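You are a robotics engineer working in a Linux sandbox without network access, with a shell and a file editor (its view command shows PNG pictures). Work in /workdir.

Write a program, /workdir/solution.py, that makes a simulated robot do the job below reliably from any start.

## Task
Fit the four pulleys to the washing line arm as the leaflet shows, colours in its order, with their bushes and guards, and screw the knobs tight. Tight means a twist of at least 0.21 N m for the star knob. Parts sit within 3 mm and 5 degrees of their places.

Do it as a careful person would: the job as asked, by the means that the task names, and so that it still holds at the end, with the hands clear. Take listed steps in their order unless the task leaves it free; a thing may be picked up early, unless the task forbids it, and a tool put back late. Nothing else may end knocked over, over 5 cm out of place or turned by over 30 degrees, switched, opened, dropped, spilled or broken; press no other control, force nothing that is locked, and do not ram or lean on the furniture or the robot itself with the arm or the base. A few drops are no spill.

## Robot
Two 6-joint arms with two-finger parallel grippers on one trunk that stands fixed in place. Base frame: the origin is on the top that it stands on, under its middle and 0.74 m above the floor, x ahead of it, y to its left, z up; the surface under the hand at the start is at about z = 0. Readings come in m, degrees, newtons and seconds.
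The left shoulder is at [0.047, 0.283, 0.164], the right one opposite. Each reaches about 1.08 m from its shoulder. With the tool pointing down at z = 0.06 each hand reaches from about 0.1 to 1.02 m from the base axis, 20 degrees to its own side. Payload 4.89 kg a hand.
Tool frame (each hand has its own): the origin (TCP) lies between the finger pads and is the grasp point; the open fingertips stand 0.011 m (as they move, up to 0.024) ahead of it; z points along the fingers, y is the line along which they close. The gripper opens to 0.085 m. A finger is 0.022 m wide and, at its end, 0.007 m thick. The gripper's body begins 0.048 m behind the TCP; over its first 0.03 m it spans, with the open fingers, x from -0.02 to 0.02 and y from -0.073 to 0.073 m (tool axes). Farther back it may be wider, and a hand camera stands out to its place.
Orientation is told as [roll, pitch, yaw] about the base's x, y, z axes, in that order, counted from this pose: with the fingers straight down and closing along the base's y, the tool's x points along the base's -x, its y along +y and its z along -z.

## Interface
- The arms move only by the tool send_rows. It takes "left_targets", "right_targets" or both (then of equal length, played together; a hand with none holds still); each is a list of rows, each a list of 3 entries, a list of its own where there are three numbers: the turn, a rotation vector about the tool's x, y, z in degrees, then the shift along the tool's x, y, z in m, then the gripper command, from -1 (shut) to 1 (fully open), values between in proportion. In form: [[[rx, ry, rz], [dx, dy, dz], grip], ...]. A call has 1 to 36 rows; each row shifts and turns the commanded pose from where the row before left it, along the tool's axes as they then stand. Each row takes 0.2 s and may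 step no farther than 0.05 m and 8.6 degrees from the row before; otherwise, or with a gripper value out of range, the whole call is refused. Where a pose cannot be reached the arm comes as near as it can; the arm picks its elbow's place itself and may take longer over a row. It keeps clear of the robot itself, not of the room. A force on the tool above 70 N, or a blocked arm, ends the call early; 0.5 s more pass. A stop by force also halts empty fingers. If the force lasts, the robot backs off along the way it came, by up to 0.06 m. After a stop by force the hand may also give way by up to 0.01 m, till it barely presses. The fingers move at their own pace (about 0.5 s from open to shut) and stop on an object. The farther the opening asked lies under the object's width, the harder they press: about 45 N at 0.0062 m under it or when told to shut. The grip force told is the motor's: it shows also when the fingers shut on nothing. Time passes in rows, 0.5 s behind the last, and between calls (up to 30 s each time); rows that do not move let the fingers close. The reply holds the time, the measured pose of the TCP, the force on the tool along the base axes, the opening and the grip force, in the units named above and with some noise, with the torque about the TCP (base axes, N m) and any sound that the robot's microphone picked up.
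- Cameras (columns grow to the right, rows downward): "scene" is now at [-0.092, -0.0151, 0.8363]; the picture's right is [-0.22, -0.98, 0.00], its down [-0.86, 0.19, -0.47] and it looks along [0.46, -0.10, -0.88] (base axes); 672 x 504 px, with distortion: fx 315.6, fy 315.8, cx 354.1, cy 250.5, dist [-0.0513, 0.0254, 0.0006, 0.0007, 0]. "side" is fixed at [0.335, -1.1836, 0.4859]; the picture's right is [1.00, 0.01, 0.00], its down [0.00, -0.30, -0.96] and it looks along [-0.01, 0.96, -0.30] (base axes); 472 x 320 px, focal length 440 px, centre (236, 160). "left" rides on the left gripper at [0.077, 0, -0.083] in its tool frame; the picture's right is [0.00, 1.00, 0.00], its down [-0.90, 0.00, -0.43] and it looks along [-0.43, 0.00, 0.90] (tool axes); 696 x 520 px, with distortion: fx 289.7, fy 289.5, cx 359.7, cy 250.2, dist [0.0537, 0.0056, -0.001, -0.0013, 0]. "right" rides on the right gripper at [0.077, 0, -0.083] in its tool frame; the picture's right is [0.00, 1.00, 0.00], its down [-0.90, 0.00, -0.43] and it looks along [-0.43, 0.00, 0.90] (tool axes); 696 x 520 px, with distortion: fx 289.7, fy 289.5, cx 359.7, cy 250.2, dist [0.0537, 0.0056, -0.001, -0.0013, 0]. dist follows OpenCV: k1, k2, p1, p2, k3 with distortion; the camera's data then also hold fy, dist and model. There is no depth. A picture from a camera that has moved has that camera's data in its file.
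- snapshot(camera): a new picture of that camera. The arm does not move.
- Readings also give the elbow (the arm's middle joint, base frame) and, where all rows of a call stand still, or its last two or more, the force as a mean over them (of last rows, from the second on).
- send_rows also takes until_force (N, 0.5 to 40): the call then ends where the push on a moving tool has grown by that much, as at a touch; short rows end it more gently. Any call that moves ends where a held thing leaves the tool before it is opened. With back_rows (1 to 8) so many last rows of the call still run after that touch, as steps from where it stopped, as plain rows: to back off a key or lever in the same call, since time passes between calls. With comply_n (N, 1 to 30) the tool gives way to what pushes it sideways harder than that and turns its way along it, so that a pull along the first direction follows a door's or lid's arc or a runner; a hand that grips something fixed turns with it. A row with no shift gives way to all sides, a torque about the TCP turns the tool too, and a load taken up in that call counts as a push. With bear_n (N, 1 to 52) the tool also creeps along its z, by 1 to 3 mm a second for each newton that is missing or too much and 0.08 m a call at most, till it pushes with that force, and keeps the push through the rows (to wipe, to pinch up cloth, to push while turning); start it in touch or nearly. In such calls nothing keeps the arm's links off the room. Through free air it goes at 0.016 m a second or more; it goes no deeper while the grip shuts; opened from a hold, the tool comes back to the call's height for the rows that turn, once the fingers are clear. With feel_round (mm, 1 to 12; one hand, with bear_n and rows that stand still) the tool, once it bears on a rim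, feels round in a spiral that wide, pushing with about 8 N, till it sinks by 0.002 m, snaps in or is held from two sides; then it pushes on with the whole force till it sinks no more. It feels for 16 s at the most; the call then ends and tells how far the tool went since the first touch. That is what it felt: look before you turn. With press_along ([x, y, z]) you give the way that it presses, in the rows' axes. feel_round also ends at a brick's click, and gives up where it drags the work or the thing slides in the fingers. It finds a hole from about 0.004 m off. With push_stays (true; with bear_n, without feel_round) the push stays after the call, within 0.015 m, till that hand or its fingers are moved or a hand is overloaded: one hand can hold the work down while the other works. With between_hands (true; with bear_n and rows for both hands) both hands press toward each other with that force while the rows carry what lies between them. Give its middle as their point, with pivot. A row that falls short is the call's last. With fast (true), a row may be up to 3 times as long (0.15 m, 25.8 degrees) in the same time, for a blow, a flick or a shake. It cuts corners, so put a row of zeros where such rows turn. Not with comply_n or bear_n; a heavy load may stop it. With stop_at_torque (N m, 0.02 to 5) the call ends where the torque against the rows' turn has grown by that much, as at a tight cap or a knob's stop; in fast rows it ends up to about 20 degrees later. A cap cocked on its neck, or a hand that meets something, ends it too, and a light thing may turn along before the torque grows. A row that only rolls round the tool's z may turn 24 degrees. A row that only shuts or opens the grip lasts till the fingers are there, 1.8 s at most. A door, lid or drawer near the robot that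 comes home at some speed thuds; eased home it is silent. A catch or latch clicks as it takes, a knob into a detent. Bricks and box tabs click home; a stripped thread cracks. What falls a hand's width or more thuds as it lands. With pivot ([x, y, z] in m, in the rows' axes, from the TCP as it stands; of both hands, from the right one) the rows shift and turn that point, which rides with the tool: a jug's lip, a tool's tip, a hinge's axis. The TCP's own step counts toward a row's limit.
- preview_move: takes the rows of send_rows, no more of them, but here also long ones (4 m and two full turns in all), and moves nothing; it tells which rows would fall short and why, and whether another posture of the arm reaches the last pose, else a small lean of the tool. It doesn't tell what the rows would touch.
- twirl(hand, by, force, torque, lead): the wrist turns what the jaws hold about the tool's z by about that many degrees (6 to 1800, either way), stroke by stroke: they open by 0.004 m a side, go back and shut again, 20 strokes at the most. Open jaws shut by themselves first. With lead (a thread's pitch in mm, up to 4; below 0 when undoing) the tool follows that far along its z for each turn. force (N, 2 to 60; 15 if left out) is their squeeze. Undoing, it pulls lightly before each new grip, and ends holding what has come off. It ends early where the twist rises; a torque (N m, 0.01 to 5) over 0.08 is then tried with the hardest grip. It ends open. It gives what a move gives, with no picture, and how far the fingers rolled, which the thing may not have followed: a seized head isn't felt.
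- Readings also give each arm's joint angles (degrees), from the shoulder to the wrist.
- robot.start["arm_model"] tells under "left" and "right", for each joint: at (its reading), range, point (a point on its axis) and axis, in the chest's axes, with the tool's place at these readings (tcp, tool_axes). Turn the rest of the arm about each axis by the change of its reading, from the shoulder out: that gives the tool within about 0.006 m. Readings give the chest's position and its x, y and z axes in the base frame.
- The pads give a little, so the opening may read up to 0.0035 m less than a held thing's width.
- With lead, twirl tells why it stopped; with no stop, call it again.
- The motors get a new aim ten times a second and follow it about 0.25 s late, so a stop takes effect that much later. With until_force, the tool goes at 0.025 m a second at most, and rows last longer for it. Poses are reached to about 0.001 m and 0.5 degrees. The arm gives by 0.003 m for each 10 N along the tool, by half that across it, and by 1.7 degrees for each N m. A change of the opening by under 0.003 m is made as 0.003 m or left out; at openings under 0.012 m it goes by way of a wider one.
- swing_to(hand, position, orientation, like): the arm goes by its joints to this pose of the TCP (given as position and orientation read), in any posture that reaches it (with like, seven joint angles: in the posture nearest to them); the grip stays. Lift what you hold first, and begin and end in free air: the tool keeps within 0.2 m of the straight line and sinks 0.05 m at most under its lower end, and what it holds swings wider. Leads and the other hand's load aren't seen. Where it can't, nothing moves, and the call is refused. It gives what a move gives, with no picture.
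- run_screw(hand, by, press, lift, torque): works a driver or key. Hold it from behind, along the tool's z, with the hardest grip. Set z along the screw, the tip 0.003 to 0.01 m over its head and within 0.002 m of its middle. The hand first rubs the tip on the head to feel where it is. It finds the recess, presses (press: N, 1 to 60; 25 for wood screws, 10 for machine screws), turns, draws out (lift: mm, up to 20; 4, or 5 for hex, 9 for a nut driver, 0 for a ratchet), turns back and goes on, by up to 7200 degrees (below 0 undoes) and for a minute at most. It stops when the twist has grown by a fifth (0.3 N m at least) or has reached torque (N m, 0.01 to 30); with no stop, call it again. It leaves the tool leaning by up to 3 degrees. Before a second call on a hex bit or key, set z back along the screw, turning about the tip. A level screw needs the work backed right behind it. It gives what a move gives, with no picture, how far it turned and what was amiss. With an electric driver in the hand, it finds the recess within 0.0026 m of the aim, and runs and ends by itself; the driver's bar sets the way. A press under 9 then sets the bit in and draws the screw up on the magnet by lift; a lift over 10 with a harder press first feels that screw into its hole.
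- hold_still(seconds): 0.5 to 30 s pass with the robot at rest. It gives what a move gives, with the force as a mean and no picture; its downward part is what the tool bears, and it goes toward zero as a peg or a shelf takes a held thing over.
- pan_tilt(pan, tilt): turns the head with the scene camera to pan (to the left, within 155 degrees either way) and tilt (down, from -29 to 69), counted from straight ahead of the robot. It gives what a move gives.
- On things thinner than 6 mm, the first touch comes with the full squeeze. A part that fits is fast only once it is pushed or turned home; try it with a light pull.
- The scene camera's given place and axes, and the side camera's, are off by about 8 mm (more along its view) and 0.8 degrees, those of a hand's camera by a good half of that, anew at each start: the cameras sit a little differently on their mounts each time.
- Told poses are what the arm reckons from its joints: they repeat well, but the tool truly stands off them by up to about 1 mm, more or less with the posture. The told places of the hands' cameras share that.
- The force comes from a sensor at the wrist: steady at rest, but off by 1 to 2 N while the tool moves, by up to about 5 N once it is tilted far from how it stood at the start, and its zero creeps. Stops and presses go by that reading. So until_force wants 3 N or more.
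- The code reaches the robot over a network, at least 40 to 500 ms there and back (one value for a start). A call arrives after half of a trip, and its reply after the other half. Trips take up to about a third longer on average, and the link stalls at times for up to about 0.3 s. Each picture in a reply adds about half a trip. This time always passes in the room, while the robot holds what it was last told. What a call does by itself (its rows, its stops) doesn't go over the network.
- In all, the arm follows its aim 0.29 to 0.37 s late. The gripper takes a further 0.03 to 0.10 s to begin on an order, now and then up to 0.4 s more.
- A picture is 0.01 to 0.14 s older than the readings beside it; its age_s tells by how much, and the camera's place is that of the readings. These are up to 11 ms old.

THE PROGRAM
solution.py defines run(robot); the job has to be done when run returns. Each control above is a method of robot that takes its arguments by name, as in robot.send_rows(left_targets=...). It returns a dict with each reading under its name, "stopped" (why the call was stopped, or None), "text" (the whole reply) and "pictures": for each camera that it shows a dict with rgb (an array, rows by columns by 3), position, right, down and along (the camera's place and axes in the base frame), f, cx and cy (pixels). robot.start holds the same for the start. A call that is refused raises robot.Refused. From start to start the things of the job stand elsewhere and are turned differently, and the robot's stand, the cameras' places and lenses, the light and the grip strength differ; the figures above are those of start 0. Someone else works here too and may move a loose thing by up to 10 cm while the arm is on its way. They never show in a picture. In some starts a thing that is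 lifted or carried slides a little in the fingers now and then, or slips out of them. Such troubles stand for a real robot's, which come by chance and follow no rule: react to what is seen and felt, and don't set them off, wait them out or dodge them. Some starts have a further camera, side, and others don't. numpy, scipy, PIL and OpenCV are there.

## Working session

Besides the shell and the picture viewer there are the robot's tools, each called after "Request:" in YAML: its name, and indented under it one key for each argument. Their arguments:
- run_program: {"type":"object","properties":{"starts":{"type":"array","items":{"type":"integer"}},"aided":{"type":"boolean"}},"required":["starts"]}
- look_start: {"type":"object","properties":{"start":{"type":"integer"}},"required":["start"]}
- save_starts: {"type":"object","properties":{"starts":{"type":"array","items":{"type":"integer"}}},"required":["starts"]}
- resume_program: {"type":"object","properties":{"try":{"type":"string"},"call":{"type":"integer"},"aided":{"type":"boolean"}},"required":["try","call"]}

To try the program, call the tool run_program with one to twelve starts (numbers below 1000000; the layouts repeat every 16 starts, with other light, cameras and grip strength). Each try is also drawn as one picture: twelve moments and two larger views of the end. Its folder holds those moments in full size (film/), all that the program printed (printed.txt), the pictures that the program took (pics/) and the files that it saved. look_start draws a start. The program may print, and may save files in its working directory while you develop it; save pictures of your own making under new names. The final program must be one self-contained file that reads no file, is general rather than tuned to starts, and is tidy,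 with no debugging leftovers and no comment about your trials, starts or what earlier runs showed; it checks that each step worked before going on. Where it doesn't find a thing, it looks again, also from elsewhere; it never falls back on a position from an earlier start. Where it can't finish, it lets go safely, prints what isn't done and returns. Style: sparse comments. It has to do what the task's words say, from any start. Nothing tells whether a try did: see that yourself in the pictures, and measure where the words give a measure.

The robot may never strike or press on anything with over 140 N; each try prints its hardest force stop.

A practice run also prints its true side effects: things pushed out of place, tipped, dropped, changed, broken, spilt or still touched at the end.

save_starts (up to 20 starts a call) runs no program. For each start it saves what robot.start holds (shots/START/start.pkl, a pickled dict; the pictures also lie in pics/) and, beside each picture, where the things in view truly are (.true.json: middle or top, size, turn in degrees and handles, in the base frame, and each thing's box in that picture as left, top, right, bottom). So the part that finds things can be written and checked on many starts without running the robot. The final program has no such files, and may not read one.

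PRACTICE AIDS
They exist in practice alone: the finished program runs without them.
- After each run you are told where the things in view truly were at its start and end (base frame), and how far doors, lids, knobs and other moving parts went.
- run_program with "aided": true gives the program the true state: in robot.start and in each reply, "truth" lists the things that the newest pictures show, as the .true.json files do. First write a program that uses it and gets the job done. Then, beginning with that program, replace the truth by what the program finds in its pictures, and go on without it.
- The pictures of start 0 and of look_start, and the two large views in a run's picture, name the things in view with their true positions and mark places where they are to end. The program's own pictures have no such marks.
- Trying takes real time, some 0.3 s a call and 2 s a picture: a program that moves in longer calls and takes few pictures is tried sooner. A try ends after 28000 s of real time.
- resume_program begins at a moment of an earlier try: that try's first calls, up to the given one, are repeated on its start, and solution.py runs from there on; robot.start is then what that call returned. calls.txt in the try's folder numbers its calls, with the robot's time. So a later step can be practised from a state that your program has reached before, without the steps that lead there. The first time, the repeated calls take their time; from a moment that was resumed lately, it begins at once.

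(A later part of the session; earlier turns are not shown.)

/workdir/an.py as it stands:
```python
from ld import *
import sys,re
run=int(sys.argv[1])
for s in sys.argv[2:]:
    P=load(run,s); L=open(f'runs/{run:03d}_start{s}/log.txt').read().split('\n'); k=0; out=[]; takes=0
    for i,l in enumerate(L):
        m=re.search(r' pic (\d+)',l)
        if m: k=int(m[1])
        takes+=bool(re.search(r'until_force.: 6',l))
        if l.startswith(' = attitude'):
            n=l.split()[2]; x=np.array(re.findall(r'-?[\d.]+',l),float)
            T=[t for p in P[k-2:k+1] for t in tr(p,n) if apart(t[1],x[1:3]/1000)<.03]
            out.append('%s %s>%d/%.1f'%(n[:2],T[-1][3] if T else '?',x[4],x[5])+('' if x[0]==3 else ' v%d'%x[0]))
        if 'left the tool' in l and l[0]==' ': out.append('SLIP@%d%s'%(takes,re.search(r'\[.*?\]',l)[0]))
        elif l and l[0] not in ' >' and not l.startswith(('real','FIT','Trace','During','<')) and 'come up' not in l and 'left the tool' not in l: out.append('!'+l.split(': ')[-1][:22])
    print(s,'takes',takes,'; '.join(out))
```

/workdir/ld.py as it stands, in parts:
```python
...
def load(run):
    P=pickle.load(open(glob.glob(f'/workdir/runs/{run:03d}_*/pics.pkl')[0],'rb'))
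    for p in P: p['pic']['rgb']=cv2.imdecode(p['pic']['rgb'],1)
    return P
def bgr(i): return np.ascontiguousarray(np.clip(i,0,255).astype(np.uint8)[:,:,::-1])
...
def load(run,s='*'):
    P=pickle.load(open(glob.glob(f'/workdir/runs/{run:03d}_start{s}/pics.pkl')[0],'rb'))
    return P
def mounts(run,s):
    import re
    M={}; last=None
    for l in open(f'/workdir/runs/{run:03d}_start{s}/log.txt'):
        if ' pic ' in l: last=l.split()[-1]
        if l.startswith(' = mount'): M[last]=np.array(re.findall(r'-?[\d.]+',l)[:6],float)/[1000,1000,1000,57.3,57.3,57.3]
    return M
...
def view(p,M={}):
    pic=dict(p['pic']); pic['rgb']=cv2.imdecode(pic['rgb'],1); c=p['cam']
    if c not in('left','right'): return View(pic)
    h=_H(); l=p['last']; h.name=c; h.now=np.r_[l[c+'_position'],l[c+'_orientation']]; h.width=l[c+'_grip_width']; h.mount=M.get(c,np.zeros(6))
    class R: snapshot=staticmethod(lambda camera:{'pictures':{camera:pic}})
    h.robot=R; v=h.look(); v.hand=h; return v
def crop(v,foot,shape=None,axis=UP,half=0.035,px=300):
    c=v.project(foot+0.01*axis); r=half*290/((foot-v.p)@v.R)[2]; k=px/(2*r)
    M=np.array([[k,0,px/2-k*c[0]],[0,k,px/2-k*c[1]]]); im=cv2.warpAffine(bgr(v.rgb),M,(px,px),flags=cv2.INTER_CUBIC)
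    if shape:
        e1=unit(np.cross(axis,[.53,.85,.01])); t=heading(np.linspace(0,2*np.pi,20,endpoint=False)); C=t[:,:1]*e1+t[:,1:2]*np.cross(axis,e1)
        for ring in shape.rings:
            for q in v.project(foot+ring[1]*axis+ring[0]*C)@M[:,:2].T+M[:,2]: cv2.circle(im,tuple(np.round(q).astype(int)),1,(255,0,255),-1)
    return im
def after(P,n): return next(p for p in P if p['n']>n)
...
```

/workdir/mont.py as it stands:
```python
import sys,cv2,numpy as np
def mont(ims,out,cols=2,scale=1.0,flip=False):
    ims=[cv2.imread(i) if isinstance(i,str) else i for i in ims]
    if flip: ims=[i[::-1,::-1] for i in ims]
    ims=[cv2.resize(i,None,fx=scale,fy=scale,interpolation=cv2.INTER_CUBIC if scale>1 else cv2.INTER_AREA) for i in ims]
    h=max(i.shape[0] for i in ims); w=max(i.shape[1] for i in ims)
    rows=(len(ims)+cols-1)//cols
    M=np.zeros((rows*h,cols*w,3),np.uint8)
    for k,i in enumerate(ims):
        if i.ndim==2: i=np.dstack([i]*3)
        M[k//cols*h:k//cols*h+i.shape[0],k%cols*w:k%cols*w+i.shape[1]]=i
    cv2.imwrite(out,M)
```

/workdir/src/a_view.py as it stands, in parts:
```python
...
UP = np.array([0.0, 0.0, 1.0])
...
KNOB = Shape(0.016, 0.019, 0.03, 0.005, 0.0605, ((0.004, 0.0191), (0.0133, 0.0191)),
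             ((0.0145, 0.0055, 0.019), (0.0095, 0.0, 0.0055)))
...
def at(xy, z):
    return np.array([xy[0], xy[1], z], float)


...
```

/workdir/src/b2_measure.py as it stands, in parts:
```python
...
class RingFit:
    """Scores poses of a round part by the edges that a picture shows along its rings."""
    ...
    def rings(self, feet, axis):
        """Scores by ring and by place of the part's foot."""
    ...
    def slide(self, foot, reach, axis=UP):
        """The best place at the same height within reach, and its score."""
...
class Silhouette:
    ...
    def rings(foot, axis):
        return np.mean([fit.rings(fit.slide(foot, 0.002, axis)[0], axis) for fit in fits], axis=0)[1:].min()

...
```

Request:
run_program:
  starts: [5,46,51,53,55,57,59,61]
  aided: true

```text
start 5: the program ran to its end; ended at 1062 s after 552 calls; force stops 0; side effects: none; picture: runs/014_start5/film.png
truly, at the start (base frame, m): brass bush middle [0.397, -0.042, 0.011], turned 4.0 degrees; green pulley middle [0.478, 0.113, 0.009], turned 13.0 degrees; line guard middle [0.155, -0.322, 0.008], turned 82.0 degrees; brass bush middle [0.469, -0.095, 0.011], turned 174.0 degrees; red pulley middle [0.137, 0.286, 0.009], turned 0.0 degrees; line guard middle [0.459, -0.561, 0.008], turned 51.0 degrees; brass bush middle [0.149, -0.013, 0.011], turned -109.0 degrees; blue pulley middle [0.47, 0.264, 0.009], turned 101.0 degrees; line guard middle [0.307, -0.475, 0.008], turned 86.0 degrees; brass bush middle [0.392, 0.162, 0.011], turned -9.0 degrees; yellow pulley middle [0.191, 0.096, 0.009], turned -97.0 degrees; line guard middle [0.409, -0.276, 0.008], turned 47.0 degrees; star knob middle [0.232, -0.112, 0.01], turned -131.0 degrees; star knob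 middle [0.116, -0.158, 0.01], turned 127.0 degrees; star knob middle [0.173, -0.077, 0.01], turned -81.0 degrees; star knob middle [0.241, -0.601, 0.01], turned -56.0 degrees
truly, at the end (base frame, m): brass bush middle [0.305, 0.0, 0.031], turned -13.0 degrees; green pulley middle [0.306, 0.0, 0.031], turned 13.0 degrees; line guard middle [0.305, -0.27, 0.045], turned 167.0 degrees; brass bush middle [0.305, -0.09, 0.031], turned 159.0 degrees; red pulley middle [0.306, -0.09, 0.031], turned -70.0 degrees; line guard middle [0.306, -0.09, 0.045], turned 97.0 degrees; brass bush middle [0.305, -0.269, 0.031], turned 131.0 degrees; blue pulley middle [0.305, -0.18, 0.031], turned 131.0 degrees; line guard middle [0.305, -0.18, 0.045], turned 108.0 degrees; brass bush middle [0.305, -0.18, 0.031], turned 5.0 degrees; yellow pulley middle [0.306, -0.269, 0.031], turned -80.0 degrees; line guard middle [0.305, 0.0, 0.045], turned 35.0 degrees; star knob middle [0.305, 0.0, 0.062], turned 165.0 degrees; star knob middle [0.305, -0.18, 0.062], turned 173.0 degrees; star knob middle [0.305, -0.09, 0.062], turned 173.0 degrees; star knob middle [0.305, -0.27, 0.062], turned -10.0 degrees
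end 1062s
z [31, 31, 45, 31, 31, 45, 31, 31, 45, 31, 31, 45, 62, 62, 62, 62] tilts []
All four pulleys are fitted and their knobs are tight.
real 1175 cpu 71

start 46: the program ran to its end; ended at 1111 s after 518 calls; force stops 0; side effects: none; picture: runs/014_start46/film.png
truly, at the start (base frame, m): brass bush middle [0.431, 0.097, 0.011], turned 138.0 degrees; green pulley middle [0.164, 0.026, 0.009], turned -19.0 degrees; line guard middle [0.391, -0.215, 0.008], turned 82.0 degrees; brass bush middle [0.402, -0.073, 0.011], turned -2.0 degrees; red pulley middle [0.376, 0.287, 0.009], turned -65.0 degrees; line guard middle [0.174, -0.237, 0.008], turned 14.0 degrees; brass bush middle [0.44, 0.241, 0.011], turned -90.0 degrees; blue pulley middle [0.323, 0.451, 0.009], turned -35.0 degrees; line guard middle [0.405, -0.004, 0.008], turned -120.0 degrees; brass bush middle [0.496, 0.014, 0.011], turned 25.0 degrees; yellow pulley middle [0.088, 0.157, 0.009], turned -166.0 degrees; line guard middle [0.178, -0.339, 0.008], turned -48.0 degrees; star knob middle [0.499, -0.041, 0.01], turned 60.0 degrees; star knob middle [0.243, -0.061, 0.01], turned -61.0 degrees; star knob middle [0.235, 0.095, 0.01], turned 158.0 degrees; star knob middle [0.365, -0.384, 0.01], turned 64.0 degrees
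truly, at the end (base frame, m): brass bush middle [0.305, 0.1, 0.031], turned 109.0 degrees; green pulley middle [0.305, 0.099, 0.031], turned 56.0 degrees; line guard middle [0.305, 0.01, 0.045], turned 82.0 degrees; brass bush middle [0.305, 0.01, 0.031], turned -35.0 degrees; red pulley middle [0.305, 0.011, 0.031], turned -65.0 degrees; line guard middle [0.305, -0.08, 0.045], turned -176.0 degrees; brass bush middle [0.305, -0.17, 0.031], turned -61.0 degrees; blue pulley middle [0.305, -0.08, 0.031], turned -79.0 degrees; line guard middle [0.305, 0.1, 0.045], turned -136.0 degrees; brass bush middle [0.305, -0.08, 0.031], turned 26.0 degrees; yellow pulley middle [0.305, -0.171, 0.031], turned 79.0 degrees; line guard middle [0.305, -0.17, 0.045], turned -132.0 degrees; star knob middle [0.305, -0.08, 0.062], turned -9.0 degrees; star knob middle [0.305, 0.1, 0.062], turned 112.0 degrees; star knob middle [0.305, 0.01, 0.062], turned 106.0 degrees; star knob middle [0.305, -0.17, 0.062], turned 55.0 degrees
end 1110s
z [31, 31, 45, 31, 31, 45, 31, 31, 45, 31, 31, 45, 62, 62, 62, 62] tilts []
All four pulleys are fitted and their knobs are tight.
real 1175 cpu 43

start 51: the program ran to its end; ended at 1576 s after 1029 calls; force stops 0; side effects: none; picture: runs/014_start51/film.png
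truly, at the start (base frame, m): brass bush middle [0.406, 0.358, 0.011], turned 123.0 degrees; green pulley middle [0.211, 0.01, 0.009], turned -70.0 degrees; line guard middle [0.188, -0.091, 0.008], turned 50.0 degrees; brass bush middle [0.23, 0.22, 0.011], turned 138.0 degrees; red pulley middle [0.379, -0.065, 0.009], turned -101.0 degrees; line guard middle [0.325, -0.439, 0.008], turned -43.0 degrees; brass bush middle [0.297, 0.273, 0.011], turned 82.0 degrees; blue pulley middle [0.386, 0.161, 0.009], turned 96.0 degrees; line guard middle [0.198, -0.209, 0.008], turned -128.0 degrees; brass bush middle [0.312, 0.321, 0.011], turned 153.0 degrees; yellow pulley middle [0.167, 0.367, 0.009], turned 162.0 degrees; line guard middle [0.551, -0.303, 0.008], turned 154.0 degrees; star knob middle [0.315, -0.27, 0.01], turned 60.0 degrees; star knob middle [0.469, -0.015, 0.01], turned -100.0 degrees; star knob middle [0.158, -0.364, 0.01], turned -88.0 degrees; star knob middle [0.404, -0.22, 0.01], turned 48.0 degrees
truly, at the end (base frame, m): brass bush middle [0.305, -0.08, 0.031], turned 151.0 degrees; green pulley middle [0.305, 0.1, 0.031], turned -85.0 degrees; line guard middle [0.305, 0.1, 0.045], turned 35.0 degrees; brass bush middle [0.305, -0.17, 0.031], turned 47.0 degrees; red pulley middle [0.306, 0.01, 0.031], turned -116.0 degrees; line guard middle [0.305, -0.17, 0.045], turned -107.0 degrees; blue pulley middle [0.306, -0.08, 0.031], turned 96.0 degrees; line guard middle [0.305, -0.08, 0.045], turned 52.0 degrees; yellow pulley middle [0.305, -0.17, 0.032], turned 67.0 degrees; line guard middle [0.305, 0.01, 0.045], turned -177.0 degrees; star knob middle [0.305, -0.08, 0.062], turned -53.0 degrees; star knob middle [0.305, 0.1, 0.062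], turned -69.0 degrees; star knob middle [0.158, -0.364, 0.01], turned -88.0 degrees; star knob middle [0.305, 0.01, 0.062], turned 53.0 degrees
end 1576s
z [31, 31, 45, 31, 31, 45, 31, 45, 32, 45, 62, 62, 10, 62] tilts []
 way (stopped in row
knob for stud 4: the arm stopped on its way (stopped in row
Not done: tight knob on stud 4
real 1624 cpu 201

start 53: the program ran to its end; ended at 1035 s after 592 calls; force stops 0; side effects: none; picture: runs/014_start53/film.png
truly, at the start (base frame, m): brass bush middle [0.397, -0.042, 0.011], turned 4.0 degrees; green pulley middle [0.478, 0.113, 0.009], turned 13.0 degrees; line guard middle [0.155, -0.322, 0.008], turned 82.0 degrees; brass bush middle [0.469, -0.095, 0.011], turned 174.0 degrees; red pulley middle [0.137, 0.286, 0.009], turned 0.0 degrees; line guard middle [0.459, -0.561, 0.008], turned 51.0 degrees; brass bush middle [0.149, -0.013, 0.011], turned -109.0 degrees; blue pulley middle [0.47, 0.264, 0.009], turned 101.0 degrees; line guard middle [0.307, -0.475, 0.008], turned 86.0 degrees; brass bush middle [0.392, 0.162, 0.011], turned -9.0 degrees; yellow pulley middle [0.191, 0.096, 0.009], turned -97.0 degrees; line guard middle [0.409, -0.276, 0.008], turned 47.0 degrees; star knob middle [0.232, -0.112, 0.01], turned -131.0 degrees; star knob middle [0.116, -0.158, 0.01], turned 127.0 degrees; star knob middle [0.173, -0.077, 0.01], turned -81.0 degrees; star knob middle [0.241, -0.601, 0.01], turned -56.0 degrees
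truly, at the end (base frame, m): brass bush middle [0.305, 0.0, 0.031], turned -11.0 degrees; green pulley middle [0.305, 0.0, 0.031], turned 13.0 degrees; line guard middle [0.306, -0.27, 0.045], turned -124.0 degrees; brass bush middle [0.305, -0.09, 0.031], turned 159.0 degrees; red pulley middle [0.306, -0.089, 0.031], turned -70.0 degrees; line guard middle [0.305, -0.089, 0.045], turned 21.0 degrees; brass bush middle [0.306, -0.27, 0.031], turned 112.0 degrees; blue pulley middle [0.305, -0.18, 0.031], turned 129.0 degrees; line guard middle [0.305, -0.179, 0.045], turned 34.0 degrees; brass bush middle [0.305, -0.179, 0.031], turned 7.0 degrees; yellow pulley middle [0.305, -0.27, 0.031], turned -79.0 degrees; line guard middle [0.305, 0.0, 0.045], turned 12.0 degrees; star knob middle [0.305, 0.0, 0.062], turned 159.0 degrees; star knob middle [0.305, -0.18, 0.062], turned 172.0 degrees; star knob middle [0.305, -0.09, 0.062], turned -129.0 degrees; star knob middle [0.305, -0.27, 0.062], turned -7.0 degrees
end 1035s
z [31, 31, 45, 31, 31, 45, 31, 31, 45, 31, 31, 45, 62, 62, 62, 62] tilts []
rd for stud 1: the arm stopped on its way (stopped in row
All four pulleys are fitted and their knobs are tight.
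real 1168 cpu 75

start 55: the program ran to its end; ended at 1298 s after 506 calls; force stops 0; side effects: none; picture: runs/014_start55/film.png
truly, at the start (base frame, m): brass bush middle [0.091, 0.301, 0.011], turned 172.0 degrees; green pulley middle [0.378, 0.24, 0.009], turned 14.0 degrees; line guard middle [0.189, -0.315, 0.008], turned -41.0 degrees; brass bush middle [0.302, 0.25, 0.011], turned -126.0 degrees; red pulley middle [0.446, 0.323, 0.009], turned 155.0 degrees; line guard middle [0.365, -0.292, 0.008], turned 135.0 degrees; brass bush middle [0.37, -0.026, 0.011], turned 3.0 degrees; blue pulley middle [0.167, 0.086, 0.009], turned 151.0 degrees; line guard middle [0.394, -0.123, 0.008], turned -117.0 degrees; brass bush middle [0.474, 0.009, 0.011], turned 28.0 degrees; yellow pulley middle [0.3, 0.414, 0.009], turned -55.0 degrees; line guard middle [0.341, -0.49, 0.008], turned 27.0 degrees; star knob middle [0.435, 0.142, 0.01], turned -124.0 degrees; star knob middle [0.166, -0.152, 0.01], turned -100.0 degrees; star knob middle [0.242, 0.157, 0.01], turned -166.0 degrees; star knob middle [0.416, -0.015, 0.01], turned 5.0 degrees
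truly, at the end (base frame, m): brass bush middle [0.305, -0.17, 0.031], turned -175.0 degrees; green pulley middle [0.306, 0.1, 0.031], turned -26.0 degrees; line guard middle [0.305, -0.17, 0.045], turned 108.0 degrees; red pulley middle [0.305, 0.01, 0.031], turned 169.0 degrees; line guard middle [0.305, 0.01, 0.045], turned 148.0 degrees; brass bush middle [0.305, 0.1, 0.031], turned -28.0 degrees; blue pulley middle [0.305, -0.079, 0.031], turned -164.0 degrees; line guard middle [0.305, 0.1, 0.045], turned -132.0 degrees; brass bush middle [0.305, 0.01, 0.031], turned 29.0 degrees; yellow pulley middle [0.306, -0.17, 0.031], turned -60.0 degrees; line guard middle [0.305, -0.08, 0.045], turned 41.0 degrees; star knob middle [0.305, 0.01, 0.062], turned 171.0 degrees; star knob middle [0.305, -0.08, 0.062], turned -6.0 degrees; star knob middle [0.305, -0.17, 0.062], turned -11.0 degrees; star knob middle [0.305, 0.1, 0.062], turned 29.0 degrees
end 1298s
z [31, 31, 45, 31, 45, 31, 31, 45, 31, 31, 45, 62, 62, 62, 62] tilts []
 it was seen
guard for stud 4: it isn't where it was seen
All four pulleys are fitted and their knobs are tight.
real 1334 cpu 56

start 57: the program ran to its end; ended at 951 s after 506 calls; force stops 0; side effects: none; picture: runs/014_start57/film.png
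truly, at the start (base frame, m): brass bush middle [0.374, -0.016, 0.011], turned -37.0 degrees; green pulley middle [0.171, -0.151, 0.009], turned -22.0 degrees; line guard middle [0.128, -0.539, 0.008], turned 170.0 degrees; brass bush middle [0.209, -0.252, 0.011], turned -64.0 degrees; red pulley middle [0.231, 0.25, 0.009], turned 95.0 degrees; line guard middle [0.175, -0.36, 0.008], turned -1.0 degrees; brass bush middle [0.484, 0.146, 0.011], turned 41.0 degrees; blue pulley middle [0.399, -0.105, 0.009], turned -4.0 degrees; line guard middle [0.46, -0.42, 0.008], turned -109.0 degrees; brass bush middle [0.44, -0.323, 0.011], turned -87.0 degrees; yellow pulley middle [0.221, 0.094, 0.009], turned -6.0 degrees; line guard middle [0.237, -0.497, 0.008], turned -96.0 degrees; star knob middle [0.499, -0.261, 0.01], turned -95.0 degrees; star knob middle [0.289, -0.378, 0.01], turned 50.0 degrees; star knob middle [0.42, 0.043, 0.01], turned -20.0 degrees; star knob middle [0.417, -0.216, 0.01], turned 164.0 degrees
truly, at the end (base frame, m): brass bush middle [0.305, 0.0, 0.031], turned -68.0 degrees; green pulley middle [0.305, 0.001, 0.031], turned 38.0 degrees; line guard middle [0.306, -0.27, 0.045], turned -154.0 degrees; brass bush middle [0.305, -0.27, 0.031], turned 146.0 degrees; red pulley middle [0.306, -0.09, 0.031], turned 5.0 degrees; line guard middle [0.305, -0.09, 0.045], turned 87.0 degrees; brass bush middle [0.305, -0.09, 0.031], turned 40.0 degrees; blue pulley middle [0.305, -0.18, 0.031], turned -19.0 degrees; line guard middle [0.305, 0.0, 0.045], turned -49.0 degrees; brass bush middle [0.305, -0.18, 0.031], turned -87.0 degrees; yellow pulley middle [0.305, -0.27, 0.031], turned 4.0 degrees; line guard middle [0.306, -0.18, 0.045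], turned -69.0 degrees; star knob middle [0.305, -0.18, 0.062], turned -68.0 degrees; star knob middle [0.305, -0.27, 0.062], turned 90.0 degrees; star knob middle [0.305, -0.09, 0.062], turned -68.0 degrees; star knob middle [0.305, 0.0, 0.062], turned 112.0 degrees
end 950s
z [31, 31, 45, 31, 31, 45, 31, 31, 45, 31, 31, 45, 62, 62, 62, 62] tilts []
All four pulleys are fitted and their knobs are tight.
real 1057 cpu 46

start 59: the program ran to its end; ended at 987 s after 534 calls; force stops 0; side effects: none; picture: runs/014_start59/film.png
truly, at the start (base frame, m): brass bush middle [0.423, -0.164, 0.011], turned 133.0 degrees; green pulley middle [0.106, 0.136, 0.009], turned -81.0 degrees; line guard middle [0.45, -0.236, 0.008], turned 98.0 degrees; brass bush middle [0.352, 0.265, 0.011], turned 27.0 degrees; red pulley middle [0.24, 0.193, 0.009], turned -130.0 degrees; line guard middle [0.136, -0.275, 0.008], turned 135.0 degrees; brass bush middle [0.222, -0.097, 0.011], turned 90.0 degrees; blue pulley middle [0.445, 0.019, 0.009], turned 10.0 degrees; line guard middle [0.248, -0.622, 0.008], turned -93.0 degrees; brass bush middle [0.128, 0.066, 0.011], turned 100.0 degrees; yellow pulley middle [0.203, -0.025, 0.009], turned 0.0 degrees; line guard middle [0.368, -0.521, 0.008], turned 180.0 degrees; star knob middle [0.203, -0.176, 0.01], turned 151.0 degrees; star knob middle [0.466, -0.063, 0.01], turned 138.0 degrees; star knob middle [0.376, -0.236, 0.01], turned -132.0 degrees; star knob middle [0.503, -0.322, 0.01], turned 151.0 degrees
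truly, at the end (base frame, m): brass bush middle [0.305, 0.0, 0.031], turned 105.0 degrees; green pulley middle [0.305, 0.0, 0.031], turned 114.0 degrees; line guard middle [0.305, 0.0, 0.045], turned 144.0 degrees; brass bush middle [0.305, -0.18, 0.031], turned 57.0 degrees; line guard middle [0.305, -0.27, 0.045], turned -116.0 degrees; brass bush middle [0.305, -0.09, 0.031], turned 61.0 degrees; blue pulley middle [0.305, -0.18, 0.031], turned 10.0 degrees; line guard middle [0.306, -0.18, 0.045], turned -47.0 degrees; brass bush middle [0.305, -0.27, 0.031], turned -70.0 degrees; yellow pulley middle [0.305, -0.269, 0.031], turned 0.0 degrees; line guard middle [0.305, -0.089, 0.045], turned -136.0 degrees; star knob middle [0.305, -0.09, 0.062], turned -127.0 degrees; star knob middle [0.305, -0.18, 0.062], turned 107.0 degrees; star knob middle [0.305, 0.0, 0.062], turned 44.0 degrees; star knob middle [0.305, -0.27, 0.062], turned 106.0 degrees
end 986s
z [31, 31, 45, 31, 31, 45, 31, 31, 45, 31, 31, 45, 62, 62, 62, 62] tilts []
rd for stud 4: the arm stopped on its way (stopped in row
All four pulleys are fitted and their knobs are tight.
real 1107 cpu 62

start 61: the program ran to its end; ended at 1011 s after 542 calls; force stops 0; side effects: none; picture: runs/014_start61/film.png
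truly, at the start (base frame, m): brass bush middle [0.406, -0.075, 0.011], turned -56.0 degrees; green pulley middle [0.18, -0.099, 0.009], turned 97.0 degrees; line guard middle [0.264, -0.359, 0.008], turned 127.0 degrees; brass bush middle [0.062, -0.067, 0.011], turned 171.0 degrees; red pulley middle [0.356, 0.229, 0.009], turned 100.0 degrees; line guard middle [0.3, -0.475, 0.008], turned 2.0 degrees; brass bush middle [0.375, 0.289, 0.011], turned -79.0 degrees; blue pulley middle [0.417, 0.087, 0.009], turned 172.0 degrees; line guard middle [0.443, -0.356, 0.008], turned -78.0 degrees; brass bush middle [0.232, -0.186, 0.011], turned 16.0 degrees; yellow pulley middle [0.592, 0.159, 0.009], turned 173.0 degrees; line guard middle [0.408, -0.522, 0.008], turned 177.0 degrees; star knob middle [0.393, -0.215, 0.01], turned -26.0 degrees; star knob middle [0.045, -0.256, 0.01], turned 82.0 degrees; star knob middle [0.423, -0.131, 0.01], turned -122.0 degrees; star knob middle [0.223, -0.278, 0.01], turned 92.0 degrees
truly, at the end (base frame, m): brass bush middle [0.305, 0.0, 0.031], turned -28.0 degrees; green pulley middle [0.305, 0.001, 0.031], turned 81.0 degrees; line guard middle [0.305, -0.18, 0.045], turned 82.0 degrees; line guard middle [0.306, -0.27, 0.045], turned 15.0 degrees; blue pulley middle [0.306, -0.18, 0.031], turned 172.0 degrees; line guard middle [0.305, 0.0, 0.045], turned -93.0 degrees; brass bush middle [0.305, -0.09, 0.031], turned 1.0 degrees; yellow pulley middle [0.304, -0.27, 0.031], turned -142.0 degrees; line guard middle [0.305, -0.09, 0.045], turned -141.0 degrees; star knob middle [0.305, -0.09, 0.062], turned -9.0 degrees; star knob middle [0.305, -0.27, 0.062], turned 53.0 degrees; star knob middle [0.305, 0.0, 0.062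], turned 173.0 degrees; star knob middle [0.305, -0.18, 0.062], turned -68.0 degrees
end 1010s
z [31, 45, 45, 31, 45, 31, 31, 45, 62, 62, 62, 62] tilts []
ob for stud 4: what was taken for it looks different from
All four pulleys are fitted and their knobs are tight.
real 1133 cpu 57
```

```bash
cd /workdir; python an.py 14 5 46 51 53 55 57 59 61 | cut -c1-520; for s in 5 46 51 53 55 57 59 61; do echo -n "$s:$(grep -c '   prev' runs/014_start$s/log.txt) "; done; echo; awk '/> fit \(knob, 3/{f=1} f' runs/014_start51/log.txt | grep -v ' pic ' | head -24 | cut -c1-260
```

```text
5 takes 20 !All four pulleys are f
46 takes 21 !All four pulleys are f
51 takes 20 SLIP@13[317.0, -424.4, 118.9]; gu 0>0/0.8; kn 0>17/0.6 v2; !it isn't under the han; kn ?>65/-0.7; !what was taken for it ; kn 0>17/0.6 v2; !it isn't under the han; kn ?>67/-0.3; !what was taken for it ; kn ?>80/-0.7; !what was taken for it ; !it isn't where it was ; !it isn't where it was ; kn 0>17/0.6 v2; !the fingers didn't get; !it isn't where it was ; !it isn't where it was ; !it isn't where it was ; !it isn't where it was ; !it isn't where it was ; kn 0>0/0.7; !the fingers met someth; kn ?>64/-0.6;
53 takes 21 SLIP@10[365.1, -160.0, 136.6]; gu 0>0/0.8; gu 0>0/0.8; gu 0>0/0.8; gu 0>0/0.8; gu 0>0/0.9; gu 0>0/0.8; !All four pulleys are f
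55 takes 19 !it isn't where it was ; !it isn't where it was ; !All four pulleys are f
57 takes 19 !All four pulleys are f
59 takes 18 SLIP@4[128.0, 65.9, 104.1]; bu 0>0/0.9; SLIP@13[228.7, -394.2, 58.9]; gu 0>0/0.8; !All four pulleys are f
61 takes 19 kn ?>62/-0.2; !what was taken for it ; !All four pulleys are f
5:0 46:2 51:102 53:0 55:0 57:2 59:14 61:0 
> fit (knob, 3)
   prev right hand would fall short: row 19 (row 19: the arm would meet the robot's body; short by 0.005 m and 0.0 degrees; another posture of the arm reaches the last pose)
   prev right hand would fall short: row 20 (row 20: the arm would meet the robot's body; short by 0.005 m and 0.0 degrees; another posture of the arm reaches the last pose)
  #353 807s send_ r  [419.8, -299.7, 549.3] [0.3, -0.2, 0.1] F [0.1, -0.3, -0.6] Mz -0.03 w48.5 0.1 
 = choose (knob(158,-364), [163.7 -360.7 30.5 0.0 -35.0 -147.6])
  #354 813s send_ l  [201.6, -335.2, 120.7] [0.2, -34.8, -147.6] F [0.3, 0.7, 0.7] Mz 0.04 w48.5 0.1 
 = observe ()
  #356 821s send_ l  [203.5, -363.9, 83.1] [-0.1, 35.0, 0.0] F [-0.9, 0.9, 1.0] Mz 0.05 w85.3 0.1 
   prev left hand would fall short: row 30 (row 30: the arm would meet the other arm; short by 0.006 m and 3.0 degrees; no clear posture reaches the last pose from here; it does with the tool turned by [-10.0
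   prev left hand would fall short: row 29 (row 29: the arm would meet the other arm; short by 0.007 m and 4.0 degrees; no clear posture reaches the last pose from here; it does with the tool turned by [-10.0
   prev left hand would fall short: row 30 (row 30: the arm would meet the other arm; short by 0.015 m and 5.0 degrees; no clear posture reaches the last pose from here; it does with the tool turned by [-10.0
   prev left hand would fall short: row 29 (row 29: the arm would meet the other arm; short by 0.009 m and 2.0 degrees; no clear posture reaches the last pose from here; it does with the tool turned by [-10.0
   prev left hand would fall short: row 30 (row 30: the arm would meet the other arm; short by 0.008 m and 1.0 degrees; no clear posture reaches the last pose from here; it does with the tool turned by [-10.0
   prev left hand would fall short: row 32 (row 32: the arm would meet the other arm; short by 0.007 m and 3.0 degrees; no clear posture reaches the last pose from here; it does with the tool turned by [-10.0
 = attitude knob 2 [158.9 -368.0 38.9] tilt 17 score 0.57
 = examine knob(161,-367 z39 tilt 17)
 = choose (knob(161,-367 z39 tilt 17), [173.4 -361.3 63.0 0.0 45.0 24.7])
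  #358 828s send_ l  [173.3, -361.1, 87.7] [-0.1, 44.9, 24.7] F [0.4, 0.7, 1.5] Mz 0.06 w47.3 0.1 
knob for stud 4: it isn't under the hand
> recover (3)
  #360 829s send_ l  [186.4, -354.6, 127.9] [-0.1, 44.9, 24.7] F [0.0, 0.6, -0.1] Mz 0.05 w47.3 0.0 
  #361 832s send_ l  [186.3, -354.6, 198.3] [-0.1, 44.9, 24.7] F [-0.2, 0.5, -0.4] Mz 0.05 w85.3 0.1 
 = observe (knob(159,-363))
 = choose (knob(698,584|0.41), [696.2 577.3 30.5 0.0 -35.0 75.0])
```

```bash
cd /workdir && awk '/> fit \(knob, 3/{f=1} f' runs/014_start51/log.txt | grep -E "choose|^knob|until|stopped|examine" | cut -c1-200 | sed 's/knob for stud 4: //' | tail -62; cat > t.py <<'E'
from ld import *
P=load(14,51); M=mounts(14,51); ims=[]
for n in (354,356,358,361):
    v=view(after(P,n),M); ims.append(cv2.resize(bgr(v.rgb),(400,300))); F=RingFit(v,KNOB); f,sc=F.slide(at((.158,-.364),0),.006); print(f,F.rings(f,UP).T); ims.append(crop(v,f,KNOB))
cv2.imwrite('v/a.png',np.vstack([np.hstack(ims[:4]),np.hstack(ims[4:])]))
E
python t.py
```

```text
 = choose (knob(158,-364), [163.7 -360.7 30.5 0.0 -35.0 -147.6])
 = examine knob(161,-367 z39 tilt 17)
 = choose (knob(161,-367 z39 tilt 17), [173.4 -361.3 63.0 0.0 45.0 24.7])
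it isn't under the hand
 = choose (knob(698,584|0.41), [696.2 577.3 30.5 0.0 -35.0 75.0])
what was taken for it looks different from near by
 = choose (knob(159,-363), [164.7 -360.1 30.5 0.0 -35.0 -150.4])
 = examine knob(161,-368 z37 tilt 17)
 = choose (knob(161,-368 z37 tilt 17), [172.6 -362.4 61.0 0.0 45.0 24.7])
it isn't under the hand
 = choose (knob(306,-220|0.60), [305.8 -219.6 28.4 0.0 0.0 -90.0])
what was taken for it looks different from near by
 = choose (knob(306,-220|0.71), [306.0 -219.6 28.4 0.0 0.0 90.0])
what was taken for it looks different from near by
 = choose (knob(223,214|0.51), [223.1 214.0 28.4 0.0 0.0 105.0])
it isn't where it was seen
 = choose (knob(22,275|0.42), [21.6 268.6 30.5 0.0 -35.0 90.0])
it isn't where it was seen
 = choose (knob(158,-365), [163.6 -361.3 30.5 0.0 -35.0 -148.6])
 = examine knob(163,-366 z41 tilt 17)
 = choose (knob(163,-366 z41 tilt 17), [169.5 -365.2 69.0 0.0 -21.0 -175.3])
  #471 1120s send_ l {'until_force': 6} [169.6, -365.8, 68.9] [-0.1, -20.5, -175.2] F [-0.5, 0.4, 0.8] Mz 0.06 w47.3 0.1 
the fingers didn't get it
 = choose (knob(85,316|0.63), [87.9 305.4 29.4 0.0 45.0 -75.0])
it isn't where it was seen
 = choose (knob(107,164|0.55), [107.1 162.9 30.5 0.0 15.0 -90.0])
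it isn't where it was seen
 = choose (knob(696,584|0.44), [693.2 573.5 29.4 0.0 45.0 -105.0])
it isn't where it was seen
 = choose (knob(83,314|0.70), [82.6 302.7 29.4 0.0 45.0 -90.0])
it isn't where it was seen
 = choose (knob(31,256|0.53), [31.3 249.0 30.5 0.0 35.0 -90.0])
it isn't where it was seen
 = choose (knob(157,-365), [163.3 -361.1 30.5 0.0 -35.0 -148.1])
 = examine knob(158,-367)
 = choose (knob(158,-367), [163.7 -363.5 30.5 0.0 -35.0 -148.1])
  #567 1352s send_ l {'until_force': 6} [167.8, -360.4, 55.1] [0.2, -34.6, -146.7] F [-0.1, 0.8, -0.1] Mz 0.07 w48.5 0.1 
the fingers met something beside it
 = choose (knob(696,582|0.42), [688.3 574.3 29.4 0.0 45.0 -135.0])
what was taken for it looks different from near by
 = choose (knob(305,-220|0.61), [304.6 -222.2 30.9 0.0 25.0 -90.0])
what was taken for it looks different from near by
 = choose (knob(158,-364), [163.6 -360.2 30.5 0.0 -35.0 -146.8])
 = examine knob(161,-364 z37 tilt 17)
 = choose (knob(161,-364 z37 tilt 17), [174.4 -363.0 60.4 0.0 -48.0 -175.3])
  #598 1441s send_ l {'until_force': 6} [174.6, -362.8, 60.3] [0.0, -47.7, -175.3] F [-0.5, 0.5, 0.4] Mz 0.06 w47.3 0.1 
the fingers didn't get it
 = choose (knob(157,-364), [162.7 -360.3 30.5 0.0 -35.0 -148.3])
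 = examine knob(159,-366 z37 tilt 22)
 = choose (knob(159,-366 z37 tilt 22), [176.4 -363.6 54.0 0.0 72.0 9.4])
it isn't under the hand
 = choose (knob(159,-366 z37 tilt 22), [176.4 -363.6 54.0 0.0 72.0 9.4])
 = examine knob(158,-366)
 = choose (knob(158,-366), [164.0 -362.5 30.5 0.0 -35.0 -149.6])
  #620 1516s send_ r  [173.7, -353.9, 77.2] [-0.5, -35.3, -148.9] F [0.3, 2.4, 1.1] Mz 0.06 w48.5 0.0 {'stopped': "row 36: the arm was blocked (arm near the robot's body)", 'stops so far': 1}
the arm stopped on its way (stopped in row 36 (right hand): the arm was blocked (arm near the robot's body); the commanded pose is now the measured one)
 = choose (knob(158,-364), [167.0 -358.8 29.4 0.0 45.0 30.6])
 = examine knob(157,-366)
 = choose (knob(157,-366), [162.8 -362.1 30.5 0.0 -35.0 -148.7])
  #636 1566s send_ r  [174.1, -355.9, 73.8] [-0.8, -35.4, -148.0] F [-0.5, 2.4, 1.2] Mz 0.1 w48.5 0.0 {'stopped': "row 36: the arm was blocked (arm near the robot's body)", 'stops so far': 2}
the arm stopped on its way (stopped in row 36 (right hand): the arm was blocked (arm near the robot's body); the commanded pose is now the measured one)
[ 0.158 -0.364  0.   ] [[0.851 0.484]]
[ 0.157 -0.364  0.   ] [[0.518 0.453]]
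[ 0.158 -0.364  0.   ] [[0.51  0.489]]
[ 0.159 -0.363  0.   ] [[0.515 0.469]]
```

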